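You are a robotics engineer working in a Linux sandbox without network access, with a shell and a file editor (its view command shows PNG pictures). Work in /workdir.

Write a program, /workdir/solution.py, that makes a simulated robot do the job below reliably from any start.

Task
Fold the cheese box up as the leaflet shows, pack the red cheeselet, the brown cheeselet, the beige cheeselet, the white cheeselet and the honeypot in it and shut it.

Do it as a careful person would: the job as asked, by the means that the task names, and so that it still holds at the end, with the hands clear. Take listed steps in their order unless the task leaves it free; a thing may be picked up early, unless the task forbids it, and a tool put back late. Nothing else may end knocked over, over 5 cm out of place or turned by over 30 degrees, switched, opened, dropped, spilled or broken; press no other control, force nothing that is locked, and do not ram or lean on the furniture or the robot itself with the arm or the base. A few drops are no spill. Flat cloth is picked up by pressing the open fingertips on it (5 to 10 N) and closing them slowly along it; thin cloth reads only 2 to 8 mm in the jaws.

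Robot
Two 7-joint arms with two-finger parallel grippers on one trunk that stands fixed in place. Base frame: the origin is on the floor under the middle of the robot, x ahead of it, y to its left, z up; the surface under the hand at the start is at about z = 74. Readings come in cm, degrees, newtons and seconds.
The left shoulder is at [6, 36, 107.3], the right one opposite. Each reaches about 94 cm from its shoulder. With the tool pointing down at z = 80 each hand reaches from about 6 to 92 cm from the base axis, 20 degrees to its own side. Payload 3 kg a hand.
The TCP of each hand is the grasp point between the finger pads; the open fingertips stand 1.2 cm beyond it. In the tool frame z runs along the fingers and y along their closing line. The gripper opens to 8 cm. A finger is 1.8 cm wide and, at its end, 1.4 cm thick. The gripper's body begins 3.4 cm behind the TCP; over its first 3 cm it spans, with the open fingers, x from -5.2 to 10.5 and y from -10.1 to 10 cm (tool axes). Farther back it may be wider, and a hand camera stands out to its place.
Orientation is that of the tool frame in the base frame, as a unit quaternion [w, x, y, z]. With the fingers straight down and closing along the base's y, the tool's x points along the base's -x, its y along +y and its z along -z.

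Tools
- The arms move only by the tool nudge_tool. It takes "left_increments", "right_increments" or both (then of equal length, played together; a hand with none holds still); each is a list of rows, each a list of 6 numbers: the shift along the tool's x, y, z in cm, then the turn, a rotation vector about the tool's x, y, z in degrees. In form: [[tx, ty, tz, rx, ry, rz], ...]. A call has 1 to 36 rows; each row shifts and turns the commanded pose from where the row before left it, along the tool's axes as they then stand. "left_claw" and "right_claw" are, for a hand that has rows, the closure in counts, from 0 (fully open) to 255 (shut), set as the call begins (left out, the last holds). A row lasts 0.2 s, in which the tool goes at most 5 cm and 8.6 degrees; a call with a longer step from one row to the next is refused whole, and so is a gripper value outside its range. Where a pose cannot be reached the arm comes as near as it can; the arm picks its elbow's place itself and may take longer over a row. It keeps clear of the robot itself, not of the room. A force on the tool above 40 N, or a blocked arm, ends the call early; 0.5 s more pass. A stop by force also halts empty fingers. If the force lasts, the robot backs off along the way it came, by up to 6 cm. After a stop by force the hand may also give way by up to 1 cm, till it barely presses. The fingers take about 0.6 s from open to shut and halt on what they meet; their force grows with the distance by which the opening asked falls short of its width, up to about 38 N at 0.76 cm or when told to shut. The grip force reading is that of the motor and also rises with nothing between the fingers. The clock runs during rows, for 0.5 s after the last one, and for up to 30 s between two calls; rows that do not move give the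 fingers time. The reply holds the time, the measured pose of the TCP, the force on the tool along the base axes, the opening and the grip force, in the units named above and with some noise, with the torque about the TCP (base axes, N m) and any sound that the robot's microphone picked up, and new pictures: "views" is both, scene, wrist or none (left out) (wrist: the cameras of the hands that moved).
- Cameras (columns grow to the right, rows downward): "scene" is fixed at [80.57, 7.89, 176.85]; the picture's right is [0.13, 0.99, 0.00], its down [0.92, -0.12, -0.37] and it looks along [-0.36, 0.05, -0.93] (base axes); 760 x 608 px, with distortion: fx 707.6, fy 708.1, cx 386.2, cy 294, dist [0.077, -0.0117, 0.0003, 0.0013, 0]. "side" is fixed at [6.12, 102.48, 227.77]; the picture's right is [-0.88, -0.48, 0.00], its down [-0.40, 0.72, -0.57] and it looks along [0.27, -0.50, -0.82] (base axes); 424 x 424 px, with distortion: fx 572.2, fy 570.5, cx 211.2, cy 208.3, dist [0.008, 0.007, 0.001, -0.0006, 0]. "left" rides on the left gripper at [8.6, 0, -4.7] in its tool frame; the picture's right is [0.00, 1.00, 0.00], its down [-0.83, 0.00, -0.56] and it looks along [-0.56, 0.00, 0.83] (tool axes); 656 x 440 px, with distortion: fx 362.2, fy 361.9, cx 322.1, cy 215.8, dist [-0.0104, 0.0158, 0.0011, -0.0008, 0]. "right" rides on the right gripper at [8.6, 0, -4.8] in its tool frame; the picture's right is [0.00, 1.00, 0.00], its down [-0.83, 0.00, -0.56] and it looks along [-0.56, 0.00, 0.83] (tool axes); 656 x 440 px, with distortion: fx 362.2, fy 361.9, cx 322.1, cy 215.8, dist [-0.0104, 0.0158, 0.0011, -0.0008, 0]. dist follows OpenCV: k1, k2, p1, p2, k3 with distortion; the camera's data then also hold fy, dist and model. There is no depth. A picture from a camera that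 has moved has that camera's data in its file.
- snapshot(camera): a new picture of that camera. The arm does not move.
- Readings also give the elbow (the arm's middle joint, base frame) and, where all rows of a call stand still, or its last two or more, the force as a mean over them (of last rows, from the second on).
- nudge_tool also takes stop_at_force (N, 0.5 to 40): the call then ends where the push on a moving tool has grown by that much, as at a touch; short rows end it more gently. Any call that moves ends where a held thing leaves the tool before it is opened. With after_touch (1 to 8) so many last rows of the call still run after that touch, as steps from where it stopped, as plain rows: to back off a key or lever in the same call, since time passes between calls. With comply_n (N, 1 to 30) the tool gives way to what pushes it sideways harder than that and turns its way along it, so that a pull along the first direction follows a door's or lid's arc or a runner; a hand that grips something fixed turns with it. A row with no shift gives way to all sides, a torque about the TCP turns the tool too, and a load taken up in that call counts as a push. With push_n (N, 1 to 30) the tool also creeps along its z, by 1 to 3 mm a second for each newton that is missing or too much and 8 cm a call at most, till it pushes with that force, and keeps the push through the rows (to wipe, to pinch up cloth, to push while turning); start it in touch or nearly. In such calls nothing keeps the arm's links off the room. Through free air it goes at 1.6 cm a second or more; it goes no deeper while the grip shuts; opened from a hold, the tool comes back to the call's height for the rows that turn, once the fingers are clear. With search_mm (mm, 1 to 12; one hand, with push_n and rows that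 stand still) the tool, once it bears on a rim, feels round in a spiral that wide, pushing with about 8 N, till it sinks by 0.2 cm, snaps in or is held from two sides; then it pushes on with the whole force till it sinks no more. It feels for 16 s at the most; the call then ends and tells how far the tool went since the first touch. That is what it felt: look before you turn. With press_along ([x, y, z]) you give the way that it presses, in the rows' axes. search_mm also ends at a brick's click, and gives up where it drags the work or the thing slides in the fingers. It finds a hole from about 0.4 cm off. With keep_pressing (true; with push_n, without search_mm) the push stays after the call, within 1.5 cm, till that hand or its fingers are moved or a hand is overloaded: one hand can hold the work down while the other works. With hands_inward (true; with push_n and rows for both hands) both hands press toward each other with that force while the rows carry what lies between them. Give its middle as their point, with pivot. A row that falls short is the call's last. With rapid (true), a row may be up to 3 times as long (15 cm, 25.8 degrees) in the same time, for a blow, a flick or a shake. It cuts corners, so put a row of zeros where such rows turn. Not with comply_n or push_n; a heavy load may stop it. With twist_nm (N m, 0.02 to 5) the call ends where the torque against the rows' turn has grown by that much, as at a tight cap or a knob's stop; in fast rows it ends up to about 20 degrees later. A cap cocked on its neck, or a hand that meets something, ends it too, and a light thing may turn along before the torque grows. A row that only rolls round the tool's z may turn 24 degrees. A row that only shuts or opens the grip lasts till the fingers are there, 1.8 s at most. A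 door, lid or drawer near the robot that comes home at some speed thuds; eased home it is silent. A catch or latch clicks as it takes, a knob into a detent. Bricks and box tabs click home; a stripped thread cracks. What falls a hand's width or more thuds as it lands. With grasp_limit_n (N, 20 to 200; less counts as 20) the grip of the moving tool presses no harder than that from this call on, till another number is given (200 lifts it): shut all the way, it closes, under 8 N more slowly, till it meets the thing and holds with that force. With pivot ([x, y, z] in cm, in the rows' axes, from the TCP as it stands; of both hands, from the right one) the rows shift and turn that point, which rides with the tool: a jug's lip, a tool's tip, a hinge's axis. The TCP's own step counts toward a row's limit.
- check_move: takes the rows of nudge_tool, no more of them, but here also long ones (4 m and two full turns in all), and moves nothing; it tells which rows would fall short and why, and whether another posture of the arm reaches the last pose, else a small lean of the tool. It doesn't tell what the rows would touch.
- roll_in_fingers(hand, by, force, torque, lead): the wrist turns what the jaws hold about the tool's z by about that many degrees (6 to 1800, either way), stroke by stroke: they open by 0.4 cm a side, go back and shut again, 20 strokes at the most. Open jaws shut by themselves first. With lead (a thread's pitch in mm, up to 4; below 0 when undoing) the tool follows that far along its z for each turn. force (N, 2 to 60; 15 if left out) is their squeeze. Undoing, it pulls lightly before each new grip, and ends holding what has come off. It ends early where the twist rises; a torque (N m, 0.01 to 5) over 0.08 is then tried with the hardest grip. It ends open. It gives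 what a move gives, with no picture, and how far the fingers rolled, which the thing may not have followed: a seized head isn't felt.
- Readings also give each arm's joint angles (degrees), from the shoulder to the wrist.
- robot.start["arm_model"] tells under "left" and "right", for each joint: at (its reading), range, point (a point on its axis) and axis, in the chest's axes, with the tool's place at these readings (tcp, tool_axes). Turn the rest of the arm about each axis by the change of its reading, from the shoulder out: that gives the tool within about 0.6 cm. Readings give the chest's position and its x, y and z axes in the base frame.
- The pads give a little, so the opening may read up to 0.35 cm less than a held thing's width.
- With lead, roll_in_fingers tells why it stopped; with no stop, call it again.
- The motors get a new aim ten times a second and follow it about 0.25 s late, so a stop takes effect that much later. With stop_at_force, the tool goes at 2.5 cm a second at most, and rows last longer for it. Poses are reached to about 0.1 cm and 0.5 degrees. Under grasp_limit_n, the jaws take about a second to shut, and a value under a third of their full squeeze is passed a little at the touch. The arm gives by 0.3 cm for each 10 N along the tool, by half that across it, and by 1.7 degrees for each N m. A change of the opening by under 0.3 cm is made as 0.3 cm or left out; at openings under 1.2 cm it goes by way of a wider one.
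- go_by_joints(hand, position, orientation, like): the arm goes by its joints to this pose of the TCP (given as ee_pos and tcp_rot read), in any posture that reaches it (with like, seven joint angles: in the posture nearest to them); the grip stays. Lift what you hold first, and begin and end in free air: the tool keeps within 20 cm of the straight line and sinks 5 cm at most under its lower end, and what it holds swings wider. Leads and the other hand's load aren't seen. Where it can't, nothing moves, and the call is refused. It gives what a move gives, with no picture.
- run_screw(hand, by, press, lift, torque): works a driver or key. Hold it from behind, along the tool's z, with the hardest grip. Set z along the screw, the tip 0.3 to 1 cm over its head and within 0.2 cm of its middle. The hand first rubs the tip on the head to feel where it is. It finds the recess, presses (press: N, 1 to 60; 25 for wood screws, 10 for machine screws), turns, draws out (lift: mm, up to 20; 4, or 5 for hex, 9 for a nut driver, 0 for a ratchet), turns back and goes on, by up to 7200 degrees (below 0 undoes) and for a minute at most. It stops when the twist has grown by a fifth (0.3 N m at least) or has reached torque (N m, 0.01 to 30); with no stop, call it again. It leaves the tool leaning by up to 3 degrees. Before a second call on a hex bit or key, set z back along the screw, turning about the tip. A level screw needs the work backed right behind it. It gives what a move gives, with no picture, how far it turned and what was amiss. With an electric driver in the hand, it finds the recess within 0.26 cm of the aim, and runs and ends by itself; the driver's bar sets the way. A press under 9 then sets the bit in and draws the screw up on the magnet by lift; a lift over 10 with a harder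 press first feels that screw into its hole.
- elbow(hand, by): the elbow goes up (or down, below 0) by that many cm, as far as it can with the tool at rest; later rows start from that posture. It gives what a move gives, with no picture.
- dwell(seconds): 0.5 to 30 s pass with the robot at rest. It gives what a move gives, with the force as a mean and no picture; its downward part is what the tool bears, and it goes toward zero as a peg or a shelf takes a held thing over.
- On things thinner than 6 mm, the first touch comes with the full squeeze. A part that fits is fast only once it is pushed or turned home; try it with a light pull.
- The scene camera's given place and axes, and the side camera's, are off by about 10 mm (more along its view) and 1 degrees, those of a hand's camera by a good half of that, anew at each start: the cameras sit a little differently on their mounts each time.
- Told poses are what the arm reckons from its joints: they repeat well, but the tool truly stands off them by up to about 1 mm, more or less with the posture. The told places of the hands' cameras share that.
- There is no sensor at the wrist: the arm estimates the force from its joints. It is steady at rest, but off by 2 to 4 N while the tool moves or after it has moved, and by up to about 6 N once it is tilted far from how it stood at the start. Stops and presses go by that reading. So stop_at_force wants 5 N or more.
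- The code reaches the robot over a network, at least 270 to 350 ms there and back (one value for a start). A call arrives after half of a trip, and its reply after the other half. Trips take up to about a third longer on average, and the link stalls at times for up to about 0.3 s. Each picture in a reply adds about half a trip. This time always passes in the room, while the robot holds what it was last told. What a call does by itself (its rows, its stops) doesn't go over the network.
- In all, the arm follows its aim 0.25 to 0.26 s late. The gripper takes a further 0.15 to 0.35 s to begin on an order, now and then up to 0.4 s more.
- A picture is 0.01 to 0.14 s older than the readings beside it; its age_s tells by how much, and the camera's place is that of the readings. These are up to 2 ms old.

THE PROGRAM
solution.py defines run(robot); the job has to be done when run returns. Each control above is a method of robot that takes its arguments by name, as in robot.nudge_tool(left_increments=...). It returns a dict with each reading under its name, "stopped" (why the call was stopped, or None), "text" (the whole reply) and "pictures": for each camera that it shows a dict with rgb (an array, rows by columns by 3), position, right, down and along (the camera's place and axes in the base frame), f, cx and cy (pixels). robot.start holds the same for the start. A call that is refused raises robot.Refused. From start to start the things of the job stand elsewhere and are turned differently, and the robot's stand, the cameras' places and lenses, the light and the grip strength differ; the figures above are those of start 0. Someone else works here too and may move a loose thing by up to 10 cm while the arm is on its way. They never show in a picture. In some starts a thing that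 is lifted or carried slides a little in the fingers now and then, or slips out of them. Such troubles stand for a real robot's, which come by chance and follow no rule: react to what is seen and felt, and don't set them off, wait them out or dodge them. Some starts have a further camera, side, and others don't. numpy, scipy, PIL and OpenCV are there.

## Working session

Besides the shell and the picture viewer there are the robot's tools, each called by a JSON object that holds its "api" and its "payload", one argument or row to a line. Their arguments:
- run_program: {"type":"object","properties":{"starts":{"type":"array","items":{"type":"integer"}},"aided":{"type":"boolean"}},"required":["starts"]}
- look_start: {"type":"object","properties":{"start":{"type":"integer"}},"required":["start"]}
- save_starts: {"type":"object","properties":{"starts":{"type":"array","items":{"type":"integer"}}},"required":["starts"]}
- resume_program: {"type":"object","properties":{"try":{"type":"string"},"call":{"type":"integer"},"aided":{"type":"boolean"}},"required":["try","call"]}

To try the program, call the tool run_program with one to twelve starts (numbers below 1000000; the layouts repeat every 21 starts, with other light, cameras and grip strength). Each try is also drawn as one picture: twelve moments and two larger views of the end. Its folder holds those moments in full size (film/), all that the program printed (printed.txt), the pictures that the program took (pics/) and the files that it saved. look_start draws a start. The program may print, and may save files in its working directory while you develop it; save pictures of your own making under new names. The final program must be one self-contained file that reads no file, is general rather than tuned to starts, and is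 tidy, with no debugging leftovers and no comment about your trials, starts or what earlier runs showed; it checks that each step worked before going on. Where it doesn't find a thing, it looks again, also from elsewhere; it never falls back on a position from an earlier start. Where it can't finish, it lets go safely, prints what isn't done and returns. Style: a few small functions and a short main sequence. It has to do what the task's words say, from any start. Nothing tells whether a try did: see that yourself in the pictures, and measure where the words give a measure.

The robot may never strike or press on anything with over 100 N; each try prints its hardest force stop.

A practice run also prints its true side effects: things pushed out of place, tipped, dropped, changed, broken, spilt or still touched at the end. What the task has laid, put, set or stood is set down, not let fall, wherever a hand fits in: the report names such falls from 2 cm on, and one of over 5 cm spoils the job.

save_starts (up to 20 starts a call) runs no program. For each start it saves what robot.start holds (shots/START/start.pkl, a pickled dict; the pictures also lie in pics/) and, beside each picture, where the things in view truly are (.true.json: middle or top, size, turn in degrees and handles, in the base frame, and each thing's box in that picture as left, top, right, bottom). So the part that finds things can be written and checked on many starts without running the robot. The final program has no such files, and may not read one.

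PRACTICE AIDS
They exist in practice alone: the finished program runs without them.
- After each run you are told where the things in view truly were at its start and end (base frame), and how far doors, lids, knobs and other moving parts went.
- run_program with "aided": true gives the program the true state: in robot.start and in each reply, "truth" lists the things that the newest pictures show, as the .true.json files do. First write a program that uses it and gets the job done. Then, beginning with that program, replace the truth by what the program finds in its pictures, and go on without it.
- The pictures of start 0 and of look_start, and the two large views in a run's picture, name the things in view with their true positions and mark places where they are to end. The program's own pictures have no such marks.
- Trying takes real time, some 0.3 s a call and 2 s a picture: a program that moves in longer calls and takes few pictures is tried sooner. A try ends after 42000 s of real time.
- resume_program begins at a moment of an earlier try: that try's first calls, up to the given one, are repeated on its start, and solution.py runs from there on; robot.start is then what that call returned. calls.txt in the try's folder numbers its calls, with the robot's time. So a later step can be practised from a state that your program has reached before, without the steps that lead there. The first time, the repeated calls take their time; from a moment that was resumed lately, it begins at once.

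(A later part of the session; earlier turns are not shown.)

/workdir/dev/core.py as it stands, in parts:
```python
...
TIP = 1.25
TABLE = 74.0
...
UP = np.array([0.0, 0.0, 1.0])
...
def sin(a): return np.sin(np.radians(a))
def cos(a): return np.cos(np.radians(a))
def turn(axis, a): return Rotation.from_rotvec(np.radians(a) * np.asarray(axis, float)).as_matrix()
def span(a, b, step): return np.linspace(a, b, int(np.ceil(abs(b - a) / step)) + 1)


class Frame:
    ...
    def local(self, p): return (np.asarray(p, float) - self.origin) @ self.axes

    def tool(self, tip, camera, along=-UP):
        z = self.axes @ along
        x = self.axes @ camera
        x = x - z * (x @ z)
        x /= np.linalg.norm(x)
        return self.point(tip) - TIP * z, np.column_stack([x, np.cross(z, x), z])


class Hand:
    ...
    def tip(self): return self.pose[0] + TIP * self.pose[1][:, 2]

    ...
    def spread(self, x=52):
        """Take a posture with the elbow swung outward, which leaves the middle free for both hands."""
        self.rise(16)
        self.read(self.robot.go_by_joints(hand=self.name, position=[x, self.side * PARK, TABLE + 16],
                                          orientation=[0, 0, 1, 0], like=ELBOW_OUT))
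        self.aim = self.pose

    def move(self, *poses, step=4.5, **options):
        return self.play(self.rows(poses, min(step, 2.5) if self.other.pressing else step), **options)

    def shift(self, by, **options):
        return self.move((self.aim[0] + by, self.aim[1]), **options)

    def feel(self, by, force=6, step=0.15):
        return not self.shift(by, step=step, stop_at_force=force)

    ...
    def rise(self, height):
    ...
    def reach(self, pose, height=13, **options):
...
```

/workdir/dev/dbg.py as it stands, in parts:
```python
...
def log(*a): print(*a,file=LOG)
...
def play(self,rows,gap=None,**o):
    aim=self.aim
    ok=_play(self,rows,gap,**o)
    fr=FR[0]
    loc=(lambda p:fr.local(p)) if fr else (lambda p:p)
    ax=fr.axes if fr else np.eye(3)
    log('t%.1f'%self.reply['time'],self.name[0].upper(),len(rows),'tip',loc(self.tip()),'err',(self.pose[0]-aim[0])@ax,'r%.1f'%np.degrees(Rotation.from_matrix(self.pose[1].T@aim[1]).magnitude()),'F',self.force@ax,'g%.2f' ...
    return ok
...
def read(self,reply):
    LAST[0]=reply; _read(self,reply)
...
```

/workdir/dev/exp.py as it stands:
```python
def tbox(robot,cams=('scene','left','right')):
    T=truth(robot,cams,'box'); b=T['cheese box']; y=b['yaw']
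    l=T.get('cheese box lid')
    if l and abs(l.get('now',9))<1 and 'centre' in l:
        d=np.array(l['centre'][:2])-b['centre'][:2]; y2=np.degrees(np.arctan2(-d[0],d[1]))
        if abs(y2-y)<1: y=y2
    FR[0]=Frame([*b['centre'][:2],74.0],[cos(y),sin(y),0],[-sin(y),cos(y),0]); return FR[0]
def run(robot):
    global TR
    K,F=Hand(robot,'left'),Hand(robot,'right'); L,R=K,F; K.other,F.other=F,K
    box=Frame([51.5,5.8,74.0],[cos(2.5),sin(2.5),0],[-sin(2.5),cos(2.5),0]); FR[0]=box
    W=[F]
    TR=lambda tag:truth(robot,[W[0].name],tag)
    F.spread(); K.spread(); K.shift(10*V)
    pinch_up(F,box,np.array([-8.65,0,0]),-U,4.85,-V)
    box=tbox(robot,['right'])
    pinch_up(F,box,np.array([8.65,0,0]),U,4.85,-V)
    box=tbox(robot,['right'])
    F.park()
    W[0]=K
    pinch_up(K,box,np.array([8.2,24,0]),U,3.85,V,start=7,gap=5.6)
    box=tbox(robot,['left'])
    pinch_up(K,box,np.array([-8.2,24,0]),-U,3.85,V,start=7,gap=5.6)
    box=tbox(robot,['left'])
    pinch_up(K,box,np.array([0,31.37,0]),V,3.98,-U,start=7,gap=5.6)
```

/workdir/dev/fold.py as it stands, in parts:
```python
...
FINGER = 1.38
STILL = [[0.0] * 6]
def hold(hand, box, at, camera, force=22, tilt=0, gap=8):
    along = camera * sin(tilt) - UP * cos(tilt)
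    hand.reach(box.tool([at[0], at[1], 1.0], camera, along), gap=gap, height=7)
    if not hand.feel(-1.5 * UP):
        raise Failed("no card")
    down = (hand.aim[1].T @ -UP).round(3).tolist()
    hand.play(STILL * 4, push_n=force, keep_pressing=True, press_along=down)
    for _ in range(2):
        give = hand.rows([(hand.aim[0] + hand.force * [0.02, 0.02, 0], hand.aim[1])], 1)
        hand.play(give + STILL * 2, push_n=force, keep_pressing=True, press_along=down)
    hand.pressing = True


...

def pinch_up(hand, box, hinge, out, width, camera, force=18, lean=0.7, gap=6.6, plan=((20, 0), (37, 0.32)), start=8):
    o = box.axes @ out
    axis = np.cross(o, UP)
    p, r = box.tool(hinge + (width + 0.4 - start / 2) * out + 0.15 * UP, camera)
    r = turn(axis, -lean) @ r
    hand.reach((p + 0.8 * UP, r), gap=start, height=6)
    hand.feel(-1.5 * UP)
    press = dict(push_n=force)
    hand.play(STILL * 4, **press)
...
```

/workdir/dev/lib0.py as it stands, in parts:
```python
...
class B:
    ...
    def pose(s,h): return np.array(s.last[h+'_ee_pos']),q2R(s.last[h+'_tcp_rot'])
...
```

View /workdir/dev/a.png

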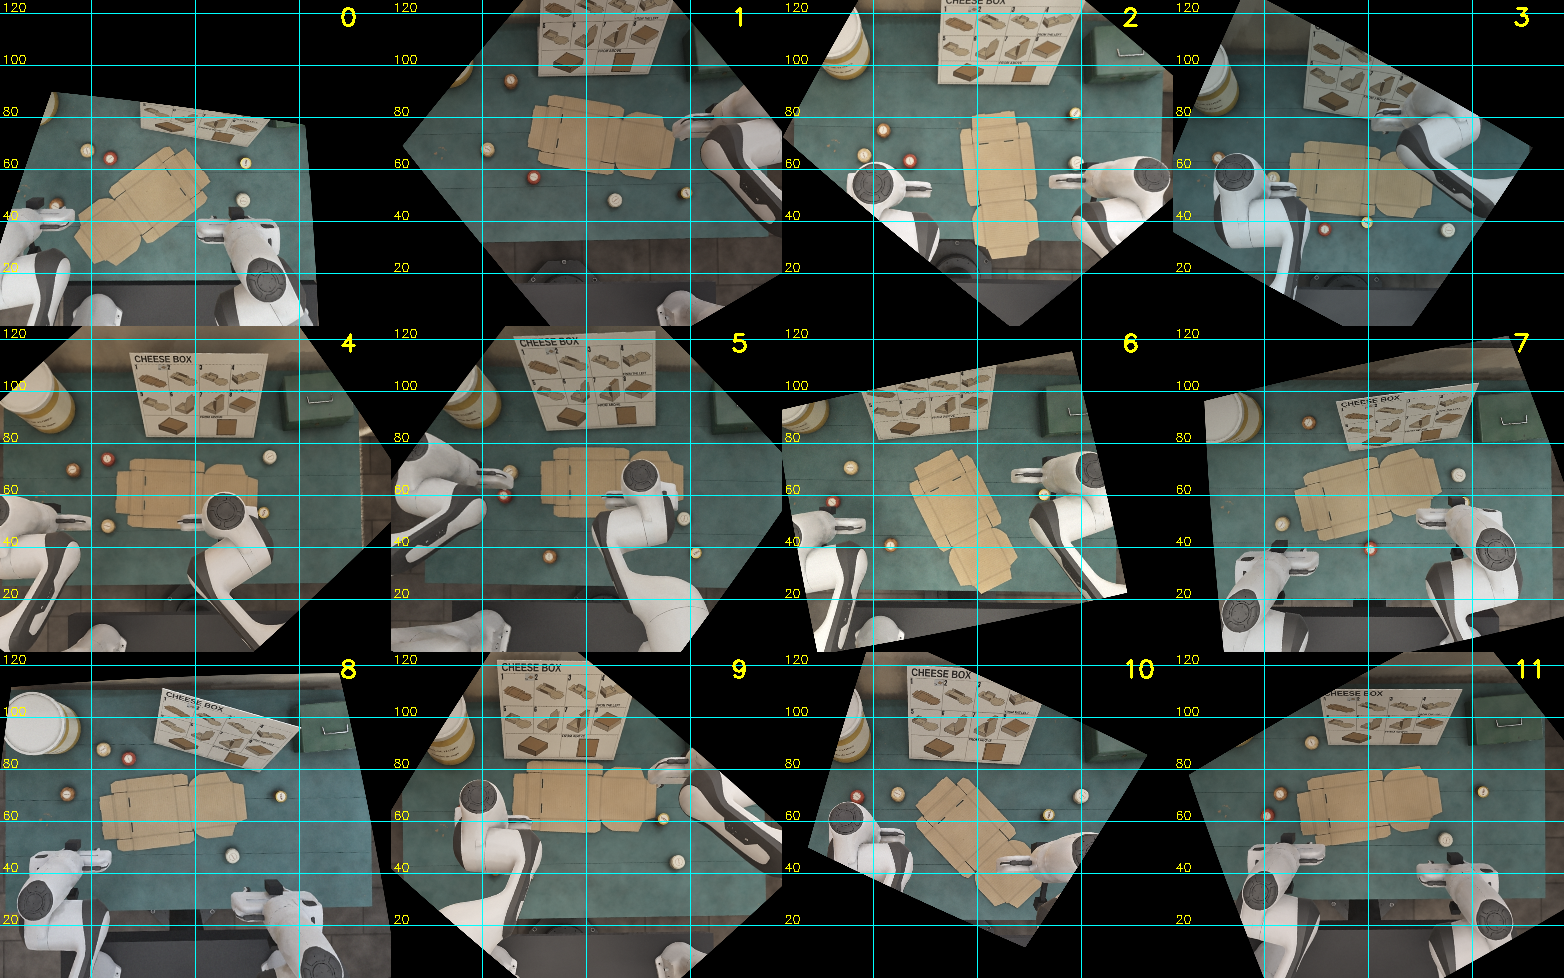

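View /workdir/dev/b.png

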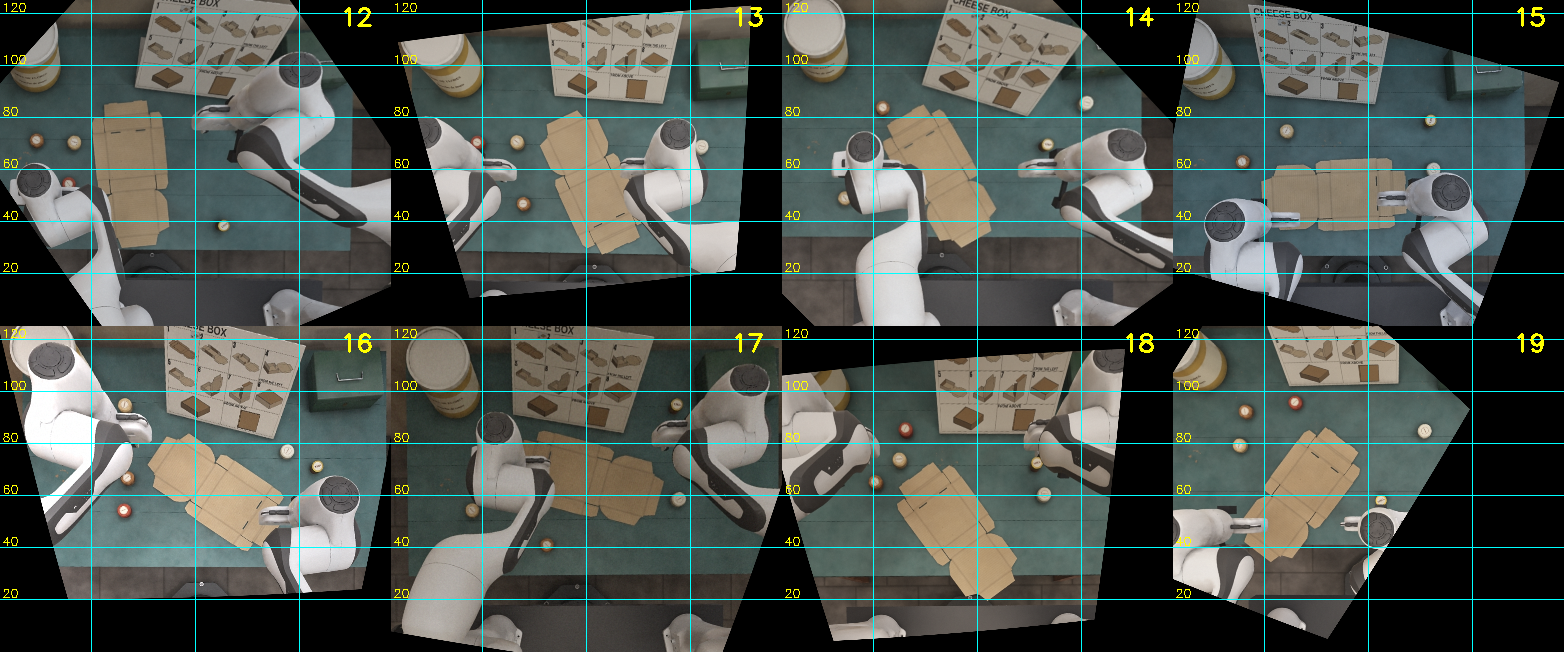

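```bash
cd /workdir; python3 - <<'E'
s=open('dev/fold.py').read()
s=s[:s.index('def pinch_up')]
s+='''def pinch_up(hand, box, hinge, out, width, camera, force=18, lean=1.5, first=0.35, plan=((20, 0), (36, 0.32)), gap=7):
    o = box.axes @ out
    axis = np.cross(o, UP)
    p, r = box.tool(hinge + (width + 0.6 - gap / 2) * out + 0.15 * UP, camera)
    r = turn(axis, -3.5) @ r
    hand.reach((p + 0.8 * UP, r), gap=gap, height=6)
    hand.feel(-1.5 * UP)
    floor = hand.tip()[2] - TABLE
    hand.shift(0.08 * UP)
    hand.shift(-1.0 * o, step=0.15)
    G = lambda t: log('RES', t, 'gap', hand.gap, 'grip', hand.reply[hand.name + '_grasp_force'], 'M %.2f' % (np.array(hand.reply[hand.name + '_moment']) @ axis), 'z %.2f' % (hand.tip()[2] - TABLE - floor))
    p, r = hand.aim
    pivot = p + TIP * r[:, 2] + gap / 2 * r[:, 1] * np.sign(r[:, 1] @ o)
    hand.move((pivot + turn(axis, 3.5 - lean) @ (p - pivot), turn(axis, 3.5 - lean) @ r))
    press = dict(push_n=force)
    hand.play(STILL * 6, **press)
    G('pressed')
    gap -= first
    hand.play(STILL * 3, gap=gap, **press); G('shut')
    done = -lean
    d = hand.gap + FINGER - width
    for a1, less in (*plan, (plan[-1][0] * 0.5, -0.32)):
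        gap -= less
        hand.aim = hand.pose[0], hand.aim[1]
        p, r = hand.aim
        along = r[:, 1] * np.sign(r[:, 1] @ o)
        pivot = p + TIP * r[:, 2] - (hand.gap / 2 + FINGER) * along
        roll = np.degrees(np.arctan2(width * sin(a1), d + width * cos(a1))) - done
        done += roll
        way = [(pivot + turn(axis, x) @ (p - pivot), turn(axis, x) @ r) for x in span(0, roll, 1.2)[1:]]
        ok = hand.move(*way, gap=gap, **press); G(a1); TR(a1)
        if not ok: break
    hand.aim = hand.pose
    hand.shift(1.0 * UP + 0.3 * o, step=0.1, gap=gap + 0.5)
    hand.shift(7 * UP + 1.0 * o, step=1.5)
'''
open('dev/fold.py','w').write(s)
s=open('dev/exp.py').read().replace('start=7,gap=5.6','gap=6')
open('dev/exp.py','w').write(s)
E
dev/mk; cat > dev/rs <<'E'
#!/bin/bash
/workdir/dev/lg | grep -E "TRUTH|RES|STOP.*limit|Error|Failed" | sed -E 's/ [A-Z]+=-?0\.[0-4]//g' | cut -c1-${1:-150}
E
chmod +x dev/rs
```

```text
(no output)
```

{"api": "run_program", "payload": {
  "starts": [15],
  "aided": true
}}

```text
start 15: the program ran to its end; ended at 166 s after 85 calls; force stops 0; side effects: none; picture: runs/039_start15/film.png
truly, at the start (base frame, cm): cheese box middle [51.5, 5.8, 74.1], turned 3.0 degrees; red cheeselet middle [44.6, 47.6, 75.2], turned 106.0 degrees; cheese box inside top [51.5, 6.0, 74.3], turned 3.0 degrees; brown cheeselet middle [63.6, 48.2, 75.2], turned 24.0 degrees; beige cheeselet middle [75.3, 31.6, 75.2], turned 150.0 degrees; white cheeselet middle [60.9, -23.9, 75.2], turned -144.0 degrees; honeypot middle [79.2, -22.6, 75.5], turned 165.0 degrees; cheese box wall top middle [52.1, -8.6, 74.1], turned to -0.0 degrees (shut 90.0, open 0.0); cheese box front wall middle [52.0, -5.8, 74.1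], turned to -0.0 degrees (shut 90.0, open 0.0); cheese box inner wall middle [52.2, -11.3, 74.1], turned to 0.0 degrees (shut 90.0, open 0.0); cheese box left front ear middle [40.9, -6.4, 74.1], turned to -0.0 degrees (shut 90.0, open 0.0); cheese box left lid wing middle [40.4, 28.4, 74.1], turned to 0.0 degrees (shut 90.0, open 0.0); cheese box left side middle [40.4, 5.3, 74.1], turned to 0.0 degrees (shut 90.0, open 0.0); cheese box right front ear middle [63.1, -5.4, 74.1], turned to -0.0 degrees (shut 90.0, open 0.0); cheese box lid middle [50.5, 28.5, 74.1], turned to 0.0 degrees (shut 90.0, open 0.0); cheese box lid flap middle [50.0, 39.1, 74.1], turned to 0.0 degrees (shut 90.0, open 0.0)
truly, at the end (base frame, cm): cheese box middle [51.7, 5.1, 74.2], turned 3.0 degrees; red cheeselet middle [44.6, 47.6, 75.2], turned 106.0 degrees; cheese box inside top [51.7, 5.3, 74.3], turned 3.0 degrees; brown cheeselet middle [63.6, 48.2, 75.2], turned 24.0 degrees; beige cheeselet middle [75.3, 31.6, 75.2], turned 150.0 degrees; white cheeselet middle [60.9, -23.9, 75.2], turned -144.0 degrees; honeypot middle [79.2, -22.6, 75.5], turned 165.0 degrees; cheese box lid flap middle [50.0, 38.4, 74.6], turned to 12.3 degrees (shut 90.0, open 0.0); cheese box lid middle [50.6, 27.8, 74.1], turned to 0.0 degrees (shut 90.0, open 0.0); cheese box left lid wing middle [40.5, 27.6, 74.5], turned to 11.0 degrees (shut 90.0, open 0.0); cheese box right lid wing middle [60.7, 28.7, 74.2], turned to 0.1 degrees (shut 90.0, open 0.0); cheese box inner wall middle [52.6, -12.0, 74.2], turned to -0.0 degrees (shut 90.0, open 0.0); cheese box back wall middle [51.1, 16.7, 74.2], turned to -0.0 degrees (shut 90.0, open 0.0); cheese box wall top middle [52.5, -9.3, 74.2], turned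 to -0.0 degrees (shut 90.0, open 0.0); cheese box right front ear middle [63.4, -6.1, 74.2], turned to 0.0 degrees (shut 90.0, open 0.0); cheese box right back ear middle [62.2, 17.2, 74.2], turned to 0.1 degrees (shut 90.0, open 0.0)
truly, parts that move: cheese box wall top turns from 90 (shut) to 0 (open) degrees: -0 at the start, -0 to -0 on the way, -0 at the end; cheese box front wall turns from 90 (shut) to 0 (open) degrees: -0 at the start, -0 to -0 on the way, 0 at the end; cheese box inner wall turns from 90 (shut) to 0 (open) degrees: 0 at the start, 0 to 0 on the way, -0 at the end; cheese box left front ear turns from 90 (shut) to 0 (open) degrees: -0 at the start, -0 to -0 on the way, 0 at the end; cheese box left lid wing turns from 90 (shut) to 0 (open) degrees: 0 at the start, 0 to 31 on the way, 11 at the end; cheese box left side turns from 90 (shut) to 0 (open) degrees: 0 at the start, 0 to 0 on the way, 0 at the end; cheese box right front ear turns from 90 (shut) to 0 (open) degrees: -0 at the start, -0 to -0 on the way, 0 at the end; cheese box lid turns from 90 (shut) to 0 (open) degrees: 0 at the start, 0 to 0 on the way, 0 at the end
```

```bash
cd /workdir; dev/rs
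```

```text
RES pressed gap 6.97 grip 0.1 M -0.21 z -0.15
RES shut gap 6.83 grip 6.2 M -0.37 z -0.15
RES 20 gap 6.6 grip 0.1 M -0.83 z 0.66
   TRUTH 20 [52.1, 5.9, 74.1] 3.0 0
RES 36 gap 6.19 grip 0.1 M -0.68 z 1.29
   TRUTH 36 [52.1, 5.9, 74.1] 3.0 0
RES 18.0 gap 6.61 grip 0.0 M -0.58 z 0.59
   TRUTH 18.0 [52.1, 5.9, 74.1] 3.0 0
   TRUTH box [52.1, 5.8, 74.2] 3.0 0
RES pressed gap 7.13 grip 1.4 M -0.35 z -0.15
RES shut gap 6.8 grip 6.7 M -0.40 z -0.16
RES 20 gap 6.59 grip 0.1 M -1.03 z 0.64
   TRUTH 20 [51.6, 5.9, 74.1] 3.0 0
RES 36 gap 6.18 grip 0.1 M -0.85 z 1.32
   TRUTH 36 [51.7, 5.9, 74.1] 3.0 0
RES 18.0 gap 6.62 grip 0.0 M -0.60 z 0.63
   TRUTH 18.0 [51.6, 5.9, 74.1] 3.0 0
   TRUTH box [51.5, 5.9, 74.2] 2.0 0
RES pressed gap 6.04 grip 1.2 M -0.25 z -0.12
RES shut gap 5.87 grip 9.5 M -0.44 z -0.12
RES 20 gap 5.68 grip 0.8 M -0.82 z 0.52
   TRUTH 20 [51.2, 5.7, 74.2] 4.0 0
RES 36 gap 5.34 grip 0.1 M -0.57 z 1.06
   TRUTH 36 [51.3, 5.7, 74.2] 4.0 0
RES 18.0 gap 5.63 grip 0.0 M -0.72 z 0.49
   TRUTH 18.0 [51.3, 5.7, 74.2] 4.0 0
   TRUTH box [51.3, 5.8, 74.2] 4.0 0
RES pressed gap 6.1 grip 0.1 M -0.13 z -0.17
RES shut gap 5.86 grip 9.9 M -0.30 z -0.16
RES 20 gap 5.77 grip 7.1 M -1.01 z 0.45
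   TRUTH 20 [51.5, 5.7, 74.2] 3.0 0 LLW=16.3
RES 36 gap 5.57 grip 9.3 M -1.19 z 1.01
   TRUTH 36 [51.5, 5.7, 74.2] 3.0 0 LLW=31.0
RES 18.0 gap 5.63 grip 0.1 M -0.51 z 0.44
   TRUTH 18.0 [51.7, 5.7, 74.2] 3.0 0 LLW=11.0
   TRUTH box [51.6, 5.7, 74.2] 3.0 0 LLW=11.0
RES pressed gap 6.1 grip 0.1 M -0.30 z -0.12
RES shut gap 5.94 grip 9.7 M -0.20 z -0.12
RES 20 gap 5.84 grip 5.6 M -0.79 z 0.53
   TRUTH 20 [51.7, 5.2, 74.2] 3.0 0 LLW=11.0 FLAP=17.4
RES 36 gap 5.6 grip 7.9 M -0.87 z 1.16
   TRUTH 36 [51.7, 5.2, 74.2] 3.0 0 LLW=11.0 FLAP=33.5
RES 18.0 gap 5.58 grip 0.0 M -0.46 z 0.50
   TRUTH 18.0 [51.8, 5.1, 74.2] 3.0 0 LLW=11.0 FLAP=12.3
```

```bash
cd /workdir; python3 - <<'E'
s=open('dev/fold.py').read()
s=s.replace('''    gap -= first
    hand.play(STILL * 3, gap=gap, **press); G('shut')
''','''    for _ in range(2):
        gap -= first
        hand.play(STILL * 3, gap=gap, **press); G('shut')
''').replace('force=18, lean=1.5, first=0.35','force=20, lean=1.5, first=0.32')
open('dev/fold.py','w').write(s)
E
dev/mk
```

```text
(no output)
```

{"api": "run_program", "payload": {
  "starts": [15],
  "aided": true
}}

```text
start 15: the program ran to its end; ended at 173 s after 90 calls; force stops 1, the hardest at 40 N; side effects: none; picture: runs/040_start15/film.png
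truly, at the start (base frame, cm): cheese box middle [51.5, 5.8, 74.1], turned 3.0 degrees; red cheeselet middle [44.6, 47.6, 75.2], turned 106.0 degrees; cheese box inside top [51.5, 6.0, 74.3], turned 3.0 degrees; brown cheeselet middle [63.6, 48.2, 75.2], turned 24.0 degrees; beige cheeselet middle [75.3, 31.6, 75.2], turned 150.0 degrees; white cheeselet middle [60.9, -23.9, 75.2], turned -144.0 degrees; honeypot middle [79.2, -22.6, 75.5], turned 165.0 degrees; cheese box wall top middle [52.1, -8.6, 74.1], turned to -0.0 degrees (shut 90.0, open 0.0); cheese box front wall middle [52.0, -5.8, 74.1], turned to -0.0 degrees (shut 90.0, open 0.0); cheese box inner wall middle [52.2, -11.3, 74.1], turned to 0.0 degrees (shut 90.0, open 0.0); cheese box left front ear middle [40.9, -6.4, 74.1], turned to -0.0 degrees (shut 90.0, open 0.0); cheese box left lid wing middle [40.4, 28.4, 74.1], turned to 0.0 degrees (shut 90.0, open 0.0); cheese box left side middle [40.4, 5.3, 74.1], turned to 0.0 degrees (shut 90.0, open 0.0); cheese box right front ear middle [63.1, -5.4, 74.1], turned to -0.0 degrees (shut 90.0, open 0.0); cheese box lid middle [50.5, 28.5, 74.1], turned to 0.0 degrees (shut 90.0, open 0.0); cheese box lid flap middle [50.0, 39.1, 74.1], turned to 0.0 degrees (shut 90.0, open 0.0)
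truly, at the end (base frame, cm): cheese box middle [51.6, 4.8, 74.2], turned 3.0 degrees; red cheeselet middle [44.6, 47.6, 75.2], turned 106.0 degrees; cheese box inside top [51.6, 5.0, 74.3], turned 3.0 degrees; brown cheeselet middle [63.6, 48.2, 75.2], turned 24.0 degrees; beige cheeselet middle [75.3, 31.6, 75.2], turned 150.0 degrees; white cheeselet middle [60.9, -23.9, 75.2], turned -144.0 degrees; honeypot middle [79.2, -22.6, 75.5], turned 165.0 degrees; cheese box lid flap middle [50.1, 38.1, 74.6], turned to 12.1 degrees (shut 90.0, open 0.0); cheese box lid middle [50.6, 27.5, 74.1], turned to 0.0 degrees (shut 90.0, open 0.0); cheese box left lid wing middle [40.5, 27.4, 74.5], turned to 11.3 degrees (shut 90.0, open 0.0); cheese box right lid wing middle [60.7, 28.3, 74.2], turned to 0.7 degrees (shut 90.0, open 0.0); cheese box inner wall middle [52.4, -12.3, 74.2], turned to -0.0 degrees (shut 90.0, open 0.0); cheese box back wall middle [51.1, 16.4, 74.2], turned to -0.0 degrees (shut 90.0, open 0.0); cheese box wall top middle [52.3, -9.6, 74.2], turned to -0.0 degrees (shut 90.0, open 0.0); cheese box right front ear middle [63.2, -6.4, 74.2], turned to 0.1 degrees (shut 90.0, open 0.0); cheese box left back ear middle [40.1, 15.9, 74.7], turned to 0.0 degrees (shut 90.0, open 0.0)
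truly, parts that move: cheese box wall top turns from 90 (shut) to 0 (open) degrees: -0 at the start, -0 to -0 on the way, -0 at the end; cheese box front wall turns from 90 (shut) to 0 (open) degrees: -0 at the start, -0 to 0.1 on the way, 0 at the end; cheese box inner wall turns from 90 (shut) to 0 (open) degrees: 0 at the start, 0 to 0 on the way, -0 at the end; cheese box left front ear turns from 90 (shut) to 0 (open) degrees: -0 at the start, -0 to -0 on the way, 0 at the end; cheese box left lid wing turns from 90 (shut) to 0 (open) degrees: 0 at the start, 0 to 31.4 on the way, 11.3 at the end; cheese box left side turns from 90 (shut) to 0 (open) degrees: 0 at the start, 0 to 33 on the way, 11.9 at the end; cheese box right front ear turns from 90 (shut) to 0 (open) degrees: -0 at the start, -0 to 0.1 on the way, 0.1 at the end; cheese box lid turns from 90 (shut) to 0 (open) degrees: 0 at the start, 0 to 0 on the way, 0 at the end
```

```bash
cd /workdir; dev/rs | grep -v "TRUTH \(18\|box\)"
```

```text
RES pressed gap 6.97 grip 0.1 M -0.09 z -0.14
RES shut gap 6.89 grip 8.7 M -0.20 z -0.14
RES shut gap 6.59 grip 7.8 M -0.31 z -0.16
RES 20 gap 6.5 grip 4.0 M -1.16 z 0.62
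   TRUTH 20 [52.1, 5.9, 74.1] 3.0 0 LS=17.0
RES 36 gap 6.26 grip 8.1 M -0.90 z 1.35
   TRUTH 36 [52.2, 5.9, 74.1] 3.0 0 LS=33.0
RES 18.0 gap 6.26 grip 0.1 M -0.68 z 0.56
RES pressed gap 7.13 grip 0.7 M -0.14 z -0.14
RES shut gap 6.79 grip 6.0 M -0.25 z -0.16
RES shut gap 6.61 grip 8.6 M -0.26 z -0.16
RES 20 gap 6.32 grip 0.0 M -1.21 z 0.61
   TRUTH 20 [51.7, 5.8, 74.1] 2.0 0
RES 36 gap 5.94 grip 0.1 M -0.95 z 1.27
   TRUTH 36 [51.7, 5.8, 74.1] 2.0 0
RES 18.0 gap 6.25 grip 0.0 M -0.75 z 0.61
RES pressed gap 6.02 grip 0.5 M -0.38 z -0.09
RES shut gap 5.93 grip 8.4 M -0.45 z -0.09
RES shut gap 5.5 grip 6.5 M -0.39 z -0.10
RES 20 gap 5.27 grip 0.0 M -0.92 z 0.58
   TRUTH 20 [51.2, 5.7, 74.2] 4.0 0 RLW=0.7
RES 36 gap 4.9 grip 0.0 M -0.78 z 1.06
   TRUTH 36 [51.2, 5.7, 74.2] 4.0 0 RLW=0.7
RES 18.0 gap 5.3 grip 0.1 M -0.71 z 0.53
RES pressed gap 5.87 grip 0.2 M -0.36 z -0.17
RES shut gap 5.82 grip 9.9 M -0.36 z -0.17
RES shut gap 5.63 grip 10.3 M -0.13 z -0.14
RES 20 gap 5.54 grip 7.7 M -1.01 z 0.47
   TRUTH 20 [51.4, 5.7, 74.2] 3.0 0 LLW=16.6 LS=11.9 RLW=0.7
RES 36 gap 5.35 grip 11.8 M -1.03 z 1.06
   TRUTH 36 [51.4, 5.7, 74.2] 3.0 0 LLW=31.4 LS=11.9 RLW=0.7
RES 18.0 gap 5.33 grip 0.0 M -0.62 z 0.43
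RES pressed gap 6.06 grip 0.1 M -0.30 z -0.12
RES shut gap 5.76 grip 3.5 M -0.24 z -0.11
RES shut gap 5.68 grip 10.7 M -0.18 z -0.11
RES 20 gap 5.59 grip 7.6 M -0.92 z 0.54
   TRUTH 20 [51.5, 5.0, 74.2] 3.0 0 LLW=11.3 FLAP=17.2 RLW=0.7
RES 36 gap 5.38 grip 11.0 M -0.69 z 1.15
   TRUTH 36 [51.5, 5.0, 74.2] 3.0 0 LLW=11.3 FLAP=33.3 RLW=0.7
t167.2 L 9 tip [ 0.25 31.77  1.58] err [ 0.15 -0.21  0.89] r8.4 F [-0.82  1.64  5.7 ] g6.31 E [ 26  46 131] oF [-0.25 -0.99  0.1 ] STOP row 2 (left ha
RES 18.0 gap 6.31 grip 0.0 M -0.16 z 1.39
```

```bash
cd /workdir
python3 - <<'E'
s=open('dev/fold.py').read()
s=s[:s.index('def pinch_up')]
s+='''def lever_up(hand, box, hinge, out, width, camera, top=50, preload=0.3, gap=0):
    start = hinge + (width + FINGER + gap / 2 + 0.7) * out
    hand.reach(box.tool(start + 0.6 * UP, camera), gap=gap, height=6)
    hand.feel(-1.1 * UP)
    floor = hand.tip()[2]
    hand.shift(0.1 * UP)
    o = box.axes @ out
    hand.feel(-1.6 * o)
    log('RES off %.2f' % ((box.local(hand.tip()) - hinge) @ out - FINGER - width - gap / 2))
    p, r = hand.aim
    p = p + (floor - hand.tip()[2]) * UP
    at = lambda a: (p - width * o + (width - preload) * (cos(a) * o + sin(a) * UP), r)
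    hand.move(at(0), step=0.2)
    hand.move(*[at(a) for a in span(0.5, 10, 1)]); TR(10)
    hand.move(*[at(a) for a in span(12, 30, 2)]); TR(30)
    hand.move(*[at(a) for a in span(32, top, 2)]); TR(top)
    hand.move(*[at(a) for a in span(top, top * 0.35, 3)]); TR('back')
    hand.shift(1.5 * o + 0.3 * UP, step=0.5)
    holder = hand.other
    holder.aim = holder.pose
    holder.pressing = False
    holder.shift(2 * UP, step=0.15)
    holder.rise(6); TR('rest')
'''
open('dev/fold.py','w').write(s)
s=open('dev/exp.py').read()
s=s[:s.index('    F.spread()')]+'''    F.spread(); K.spread()
    W[0]=K
    hold(F,box,(-11.9,-3.2),-U)
    lever_up(K,box,np.array([-8.65,7,0]),U,22.15,V)
    box=tbox(robot,['left','right'])
    K.rise(7); F.rise(7); W[0]=F
    hold(K,box,(11.9,3.2),U)
    lever_up(F,box,np.array([8.65,-7,0]),-U,21.8,-V)
    box=tbox(robot,['left','right'])
'''
open('dev/exp.py','w').write(s)
E
dev/mk
```

```text
(no output)
```

{"api": "run_program", "payload": {
  "starts": [15],
  "aided": true
}}

```text
start 15: the program ran to its end; ended at 109 s after 55 calls; force stops 0; side effects: none; picture: runs/041_start15/film.png
truly, at the start (base frame, cm): cheese box middle [51.5, 5.8, 74.1], turned 3.0 degrees; red cheeselet middle [44.6, 47.6, 75.2], turned 106.0 degrees; cheese box inside top [51.5, 6.0, 74.3], turned 3.0 degrees; brown cheeselet middle [63.6, 48.2, 75.2], turned 24.0 degrees; beige cheeselet middle [75.3, 31.6, 75.2], turned 150.0 degrees; white cheeselet middle [60.9, -23.9, 75.2], turned -144.0 degrees; honeypot middle [79.2, -22.6, 75.5], turned 165.0 degrees; cheese box wall top middle [52.1, -8.6, 74.1], turned to -0.0 degrees (shut 90.0, open 0.0); cheese box front wall middle [52.0, -5.8, 74.1], turned to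 -0.0 degrees (shut 90.0, open 0.0); cheese box inner wall middle [52.2, -11.3, 74.1], turned to 0.0 degrees (shut 90.0, open 0.0); cheese box left front ear middle [40.9, -6.4, 74.1], turned to -0.0 degrees (shut 90.0, open 0.0); cheese box left lid wing middle [40.4, 28.4, 74.1], turned to 0.0 degrees (shut 90.0, open 0.0); cheese box left side middle [40.4, 5.3, 74.1], turned to 0.0 degrees (shut 90.0, open 0.0); cheese box right front ear middle [63.1, -5.4, 74.1], turned to -0.0 degrees (shut 90.0, open 0.0); cheese box lid middle [50.5, 28.5, 74.1], turned to 0.0 degrees (shut 90.0, open 0.0); cheese box lid flap middle [50.0, 39.1, 74.1], turned to 0.0 degrees (shut 90.0, open 0.0)
truly, at the end (base frame, cm): cheese box middle [51.3, 5.6, 74.1], turned 3.0 degrees; red cheeselet middle [44.6, 47.6, 75.2], turned 106.0 degrees; cheese box inside top [51.3, 5.8, 74.3], turned 3.0 degrees; brown cheeselet middle [63.6, 48.2, 75.2], turned 24.0 degrees; beige cheeselet middle [75.3, 31.6, 75.2], turned 150.0 degrees; white cheeselet middle [60.9, -23.9, 75.2], turned -144.0 degrees; honeypot middle [79.2, -22.6, 75.5], turned 165.0 degrees; cheese box right side middle [62.4, 6.2, 74.7], turned to 13.9 degrees (shut 90.0, open 0.0); cheese box left front ear middle [41.1, -6.7, 75.1], turned to 0.6 degrees (shut 90.0, open 0.0); cheese box left side middle [40.4, 5.0, 75.1], turned to 21.6 degrees (shut 90.0, open 0.0); cheese box right back ear middle [61.8, 17.7, 74.8], turned to 0.8 degrees (shut 90.0, open 0.0); cheese box right front ear middle [63.0, -5.5, 74.7], turned to 0.1 degrees (shut 90.0, open 0.0); cheese box back wall middle [50.7, 17.2, 74.2], turned to 0.7 degrees (shut 90.0, open 0.0); cheese box front wall middle [51.9, -6.0, 74.2], turned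 to 1.0 degrees (shut 90.0, open 0.0); cheese box wall top middle [52.1, -8.8, 74.2], turned to -0.0 degrees (shut 90.0, open 0.0); cheese box inner wall middle [52.2, -11.5, 74.3], turned to -0.0 degrees (shut 90.0, open 0.0)
truly, parts that move: cheese box wall top turns from 90 (shut) to 0 (open) degrees: -0 at the start, -0 to -0 on the way, -0 at the end; cheese box front wall turns from 90 (shut) to 0 (open) degrees: -0 at the start, -0 to 2.6 on the way, 1 at the end; cheese box inner wall turns from 90 (shut) to 0 (open) degrees: 0 at the start, 0 to 0 on the way, -0 at the end; cheese box left front ear turns from 90 (shut) to 0 (open) degrees: -0 at the start, -0 to 0.6 on the way, 0.6 at the end; cheese box left lid wing turns from 90 (shut) to 0 (open) degrees: 0 at the start, 0 to 0 on the way, 0 at the end; cheese box left side turns from 90 (shut) to 0 (open) degrees: 0 at the start, 0 to 46.2 on the way, 21.6 at the end; cheese box right front ear turns from 90 (shut) to 0 (open) degrees: -0 at the start, -0 to 0.1 on the way, 0.1 at the end; cheese box lid turns from 90 (shut) to 0 (open) degrees: 0 at the start, -0.8 to 0 on the way, -0.8 at the end
```

```bash
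cd /workdir; dev/lg | sed -E 's/ E \[[^]]*\]//; s/ [A-Z]+=-?0\.[0-4]//g; s/STOP row.*/STOP/; s/  +/ /g' | cut -c1-150
```

```text
t10.6 R 13 tip [-11.95 -3.09 1.01] err [-0.04 0.11 0.01] r0.6 F [-0.29 0.31 0.4 ] g8.00 oF [-0.13 1.51 0.6 ] 
t12.8 R 11 tip [-11.9 -3.14 0.28] err [0.01 0.06 0.78] r0.4 F [ 0.09 -0.3 1. ] g8.00 oF [-0.04 1.3 0.4 ] STOP
t14.5 R 4 tip [-11.89 -3.14 0.25] err [ 0. 0. -0.03] r0.2 F [-3.24 -5.46 20.2 ] g8.00 oF [-0.14 1.31 0.5 ] 
t15.9 R 3 tip [-11.89 -3.14 0.25] err [ 0.06 0.11 -0.03] r0.3 F [-2.44 -3.2 22. ] g8.00 oF [-0.24 1.31 0.6 ] 
t17.4 R 3 tip [-11.89 -3.14 0.25] err [ 0.11 0.17 -0.03] r0.3 F [-1.22 -0.45 21.3 ] g8.00 oF [-0.14 1.31 0.5 ] 
t18.5 L 1 tip [ 1.45 22.14 14.77] err [-0.02 -0.01 -0.02] r0.1 F [-0.24 1.31 0.5 ] g8.00 oF [-1.12 -0.45 21.2 ] 
t23.6 L 20 tip [15.54 6.99 0.51] err [-0.03 -0.01 -0.09] r0.4 F [-0.34 1.32 1.1 ] g0.00 oF [-1.02 -0.36 21. ] 
t26.1 L 8 tip [15.56 7.06 -0.1 ] err [-0.02 0.06 0.4 ] r0.4 F [ 0.1 -0. 1.3] g0.00 oF [-1.32 -0.34 21.3 ] STOP
t27.2 L 1 tip [15.55 7.06 -0.07] err [-0.01 0. -0.07] r0.0 F [-0.1 0. 1.3] g0.00 oF [-1.21 -0.25 21.1 ] 
t29.6 L 11 tip [14.75 7.13 0.01] err [0.79 0.07 0.01] r0.2 F [ 1.92 0.32 -0.1 ] g0.00 oF [-2.12 -0.51 20.8 ] STOP
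RES off -0.13
t30.9 L 2 tip [14.71 7.13 -0.02] err [0.26 0. 0.08] r0.3 F [6.81 0.1 0.2 ] g0.00 oF [-2.33 -0.7 20.9 ] 
t34.0 L 11 tip [14.35 7.12 3.74] err [ 0.23 -0. 0.05] r0.3 F [ 5.1 -0.02 -0.4 ] g0.00 oF [-2.75 -1.08 21.5 ] 
 TRUTH 10 [51.3, 5.8, 75.6] 3.0 9 BW=2.8 FW=0.6 LS=9.1 RS=2.4
t37.4 L 10 tip [11.82 7.13 10.92] err [ 0.28 -0. 0.1 ] r0.7 F [6.65 1.11 0.3 ] g0.00 oF [-2.13 -0.61 20.7 ] 
 TRUTH 30 [50.4, 5.8, 78.3] 3.0 28 BW=8.2 FW=0.8 LS=27.7 RS=5.8
t40.9 L 10 tip [ 6.92 7.08 16.83] err [ 0.27 -0.05 0.19] r0.7 F [7.27 1.48 5.4 ] g0.00 oF [-2.35 -1.1 20.6 ] 
 TRUTH 50 [48.7, 5.7, 80.5] 3.0 47 BW=16.1 FW=0.9 LFE=0.5 LS=46.2 RS=12.3
t44.7 L 12 tip [13.63 7.14 6.6 ] err [0.18 0.01 0.13] r0.6 F [6.99 4.1 2. ] g0.00 oF [-2.28 -1.8 23.1 ] 
 TRUTH back [51.1, 5.8, 76.7] 3.0 17 BW=4.5 FW=2.6 LFE=0.5 LS=16.9 RS=2.3
t46.9 L 4 tip [14.96 6.96 6.81] err [ 0.01 -0.17 0.04] r0.4 F [0.41 0.18 0. ] g0.00 oF [-1.97 -1.52 22.3 ] 
t50.5 R 14 tip [-11.98 -3.3 1.4 ] err [-0.1 -0.16 -0.85] r0.3 F [ 0.49 -0.32 0.7 ] g8.00 oF [0.22 0.39 0.6 ] 
t51.8 R 2 tip [-11.99 -3.32 5.94] err [-0.01 -0.02 -0.06] r0.2 F [-0.71 -0.17 -1.3 ] g8.00 oF [-0.2 -0.09 0.9 ] 
 TRUTH rest [51.3, 5.6, 74.1] 2.0 0 BW=0.6 FW=1.0 LFE=0.6 LS=15.7 RS=1.3
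 TRUTH box [51.3, 5.6, 74.1] 2.0 0 BW=0.6 FW=1.0 LFE=0.6 LS=15.7 RS=1.3
t54.4 L 1 tip [15.1 7.26 6.99] err [ 0.01 -0.19 -0.01] r0.4 F [0.21 0.19 0.5 ] g0.00 oF [-1.01 -0.26 -1.6 ] 
t55.5 R 1 tip [-11.72 -3.23 6.92] err [ 0.02 -0.02 -0.08] r0.1 F [ 0.3 0.09 -1.3 ] g8.00 oF [ 0.1 -0. 0.3] 
t57.2 L 4 tip [15.6 21.67 6.99] err [ 0. -0.2 -0.01] r0.5 F [ 0.79 -0.43 0.7 ] g0.00 oF [ 0.19 -0.31 -1. ] 
t61.8 L 18 tip [11.89 2.84 1. ] err [-0.02 -0.35 0. ] r0.5 F [-0.12 -0.5 1.4 ] g8.00 oF [0. 0. 0.] 
t64.5 L 11 tip [11.88 2.92 0.19] err [-0.03 -0.28 0.69] r0.5 F [-0.1 0. -0.1] g8.00 oF [ 0.49 -0.42 0.3 ] STOP
t66.2 L 4 tip [11.88 2.92 0.16] err [ 0. 0. -0.03] r0.0 F [-6.21 5.42 20.9 ] g8.00 oF [ 0.49 -0.32 0.4 ] 
t67.6 L 3 tip [11.88 2.92 0.16] err [ 0.12 -0.11 -0.03] r0.3 F [-1.46 1.15 21.3 ] g8.00 oF [ 0.49 -0.32 0.3 ] 
t69.0 L 3 tip [11.88 2.91 0.16] err [ 0.15 -0.14 -0.03] r0.3 F [-1.46 1.15 21.4 ] g8.00 oF [ 0.49 -0.32 0.5 ] 
t72.4 R 12 tip [-12.72 -33.23 6.96] err [ 0.07 -0.06 -0.04] r0.3 F [ 1.01 0.16 -0.3 ] g8.00 oF [-1.35 1.35 21. ] 
t79.2 R 25 tip [-15.16 -7.01 0.52] err [ 0.07 -0.02 -0.08] r0.2 F [ 0.39 -0.31 0. ] g0.00 oF [-1.45 1.45 21.2 ] 
t81.5 R 8 tip [-15.16 -7. 0. ] err [ 0.07 -0.01 0.5 ] r0.2 F [0.1 0.1 0. ] g0.00 oF [-1.55 1.45 21.5 ] STOP
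t82.6 R 1 tip [-15.2 -7.01 0.1 ] err [-0.04 -0.01 0. ] r0.0 F [-0.02 -0.7 0.6 ] g0.00 oF [-1.55 1.45 21.4 ] 
t84.8 R 11 tip [-14.66 -7.05 0.12] err [-1.09 -0.05 0.02] r0.0 F [-1.9 -0.03 1.7 ] g0.00 oF [-1.45 1.35 21.3 ] STOP
RES off 0.13
t86.0 R 2 tip [-14.56 -7.02 0.03] err [-0.2 0.03 0.03] r0.2 F [-7.32 -0.54 4.2 ] g0.00 oF [-0.97 0.93 20.8 ] 
t89.1 R 11 tip [-13.98 -7.05 3.65] err [ 0.04 -0. -0.08] r0.0 F [-1.06 1.04 -0.3 ] g0.00 oF [-0.96 1.13 21.2 ] 
 TRUTH 10 [51.3, 5.6, 75.2] 2.0 7 BW=2.9 FW=1.0 LFE=0.6 LS=26.2 RBE=0.5 RS=6.9
t92.5 R 10 tip [-11.48 -7.04 10.7 ] err [-0.01 0.01 -0.05] r0.1 F [-1.97 0.87 -1. ] g0.00 oF [-0.47 0.92 20.6 ] 
 TRUTH 30 [52.0, 5.6, 77.6] 2.0 24 BW=7.5 FW=1.0 LFE=0.6 LS=30.1 RBE=0.6 RS=23.2
t95.9 R 10 tip [-6.62 -7.04 16.35] err [ 0.06 0.01 -0.12] r0.1 F [-3.06 -1.69 -0.6 ] g0.00 oF [-1.05 1.34 22.5 ] 
 TRUTH 50 [53.6, 5.6, 80.0] 2.0 42 BW=14.5 FW=1.0 LFE=0.6 LS=34.6 RBE=0.6 RS=41.6
t99.8 R 12 tip [-13.4 -7.05 6.34] err [-0.04 -0. -0.13] r0.0 F [-3.02 -0.39 0.9 ] g0.00 oF [-1.95 1.47 21.1 ] 
 TRUTH back [51.5, 5.6, 75.8] 2.0 11 BW=3.0 FW=1.8 LFE=0.6 LS=28.5 RBE=0.8 RS=11.2
t102.0 R 4 tip [-14.71 -7.04 6.76] err [ 0.15 0.01 -0.01] r0.0 F [ 0.58 -0.62 0.3 ] g0.00 oF [-1.75 1.46 21.2 ] 
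t105.6 L 14 tip [11.74 3.1 1.05] err [-0.14 0.2 -1.11] r0.5 F [1.53 0.85 0.6 ] g8.00 oF [0.51 0.18 0.1 ] 
t107.6 L 2 tip [11.74 3.09 5.93] err [ 0.02 -0.01 -0.07] r0.5 F [ 1.06 -1.04 0.2 ] g8.00 oF [-0.01 -0.2 0.8 ] 
 TRUTH rest [51.3, 5.6, 74.1] 3.0 0 BW=0.7 FW=1.0 LFE=0.6 LS=21.6 RBE=0.8 RS=13.9
 TRUTH box [51.3, 5.6, 74.1] 3.0 0 BW=0.7 FW=1.0 LFE=0.6 LS=21.6 RBE=0.8 RS=13.9
```

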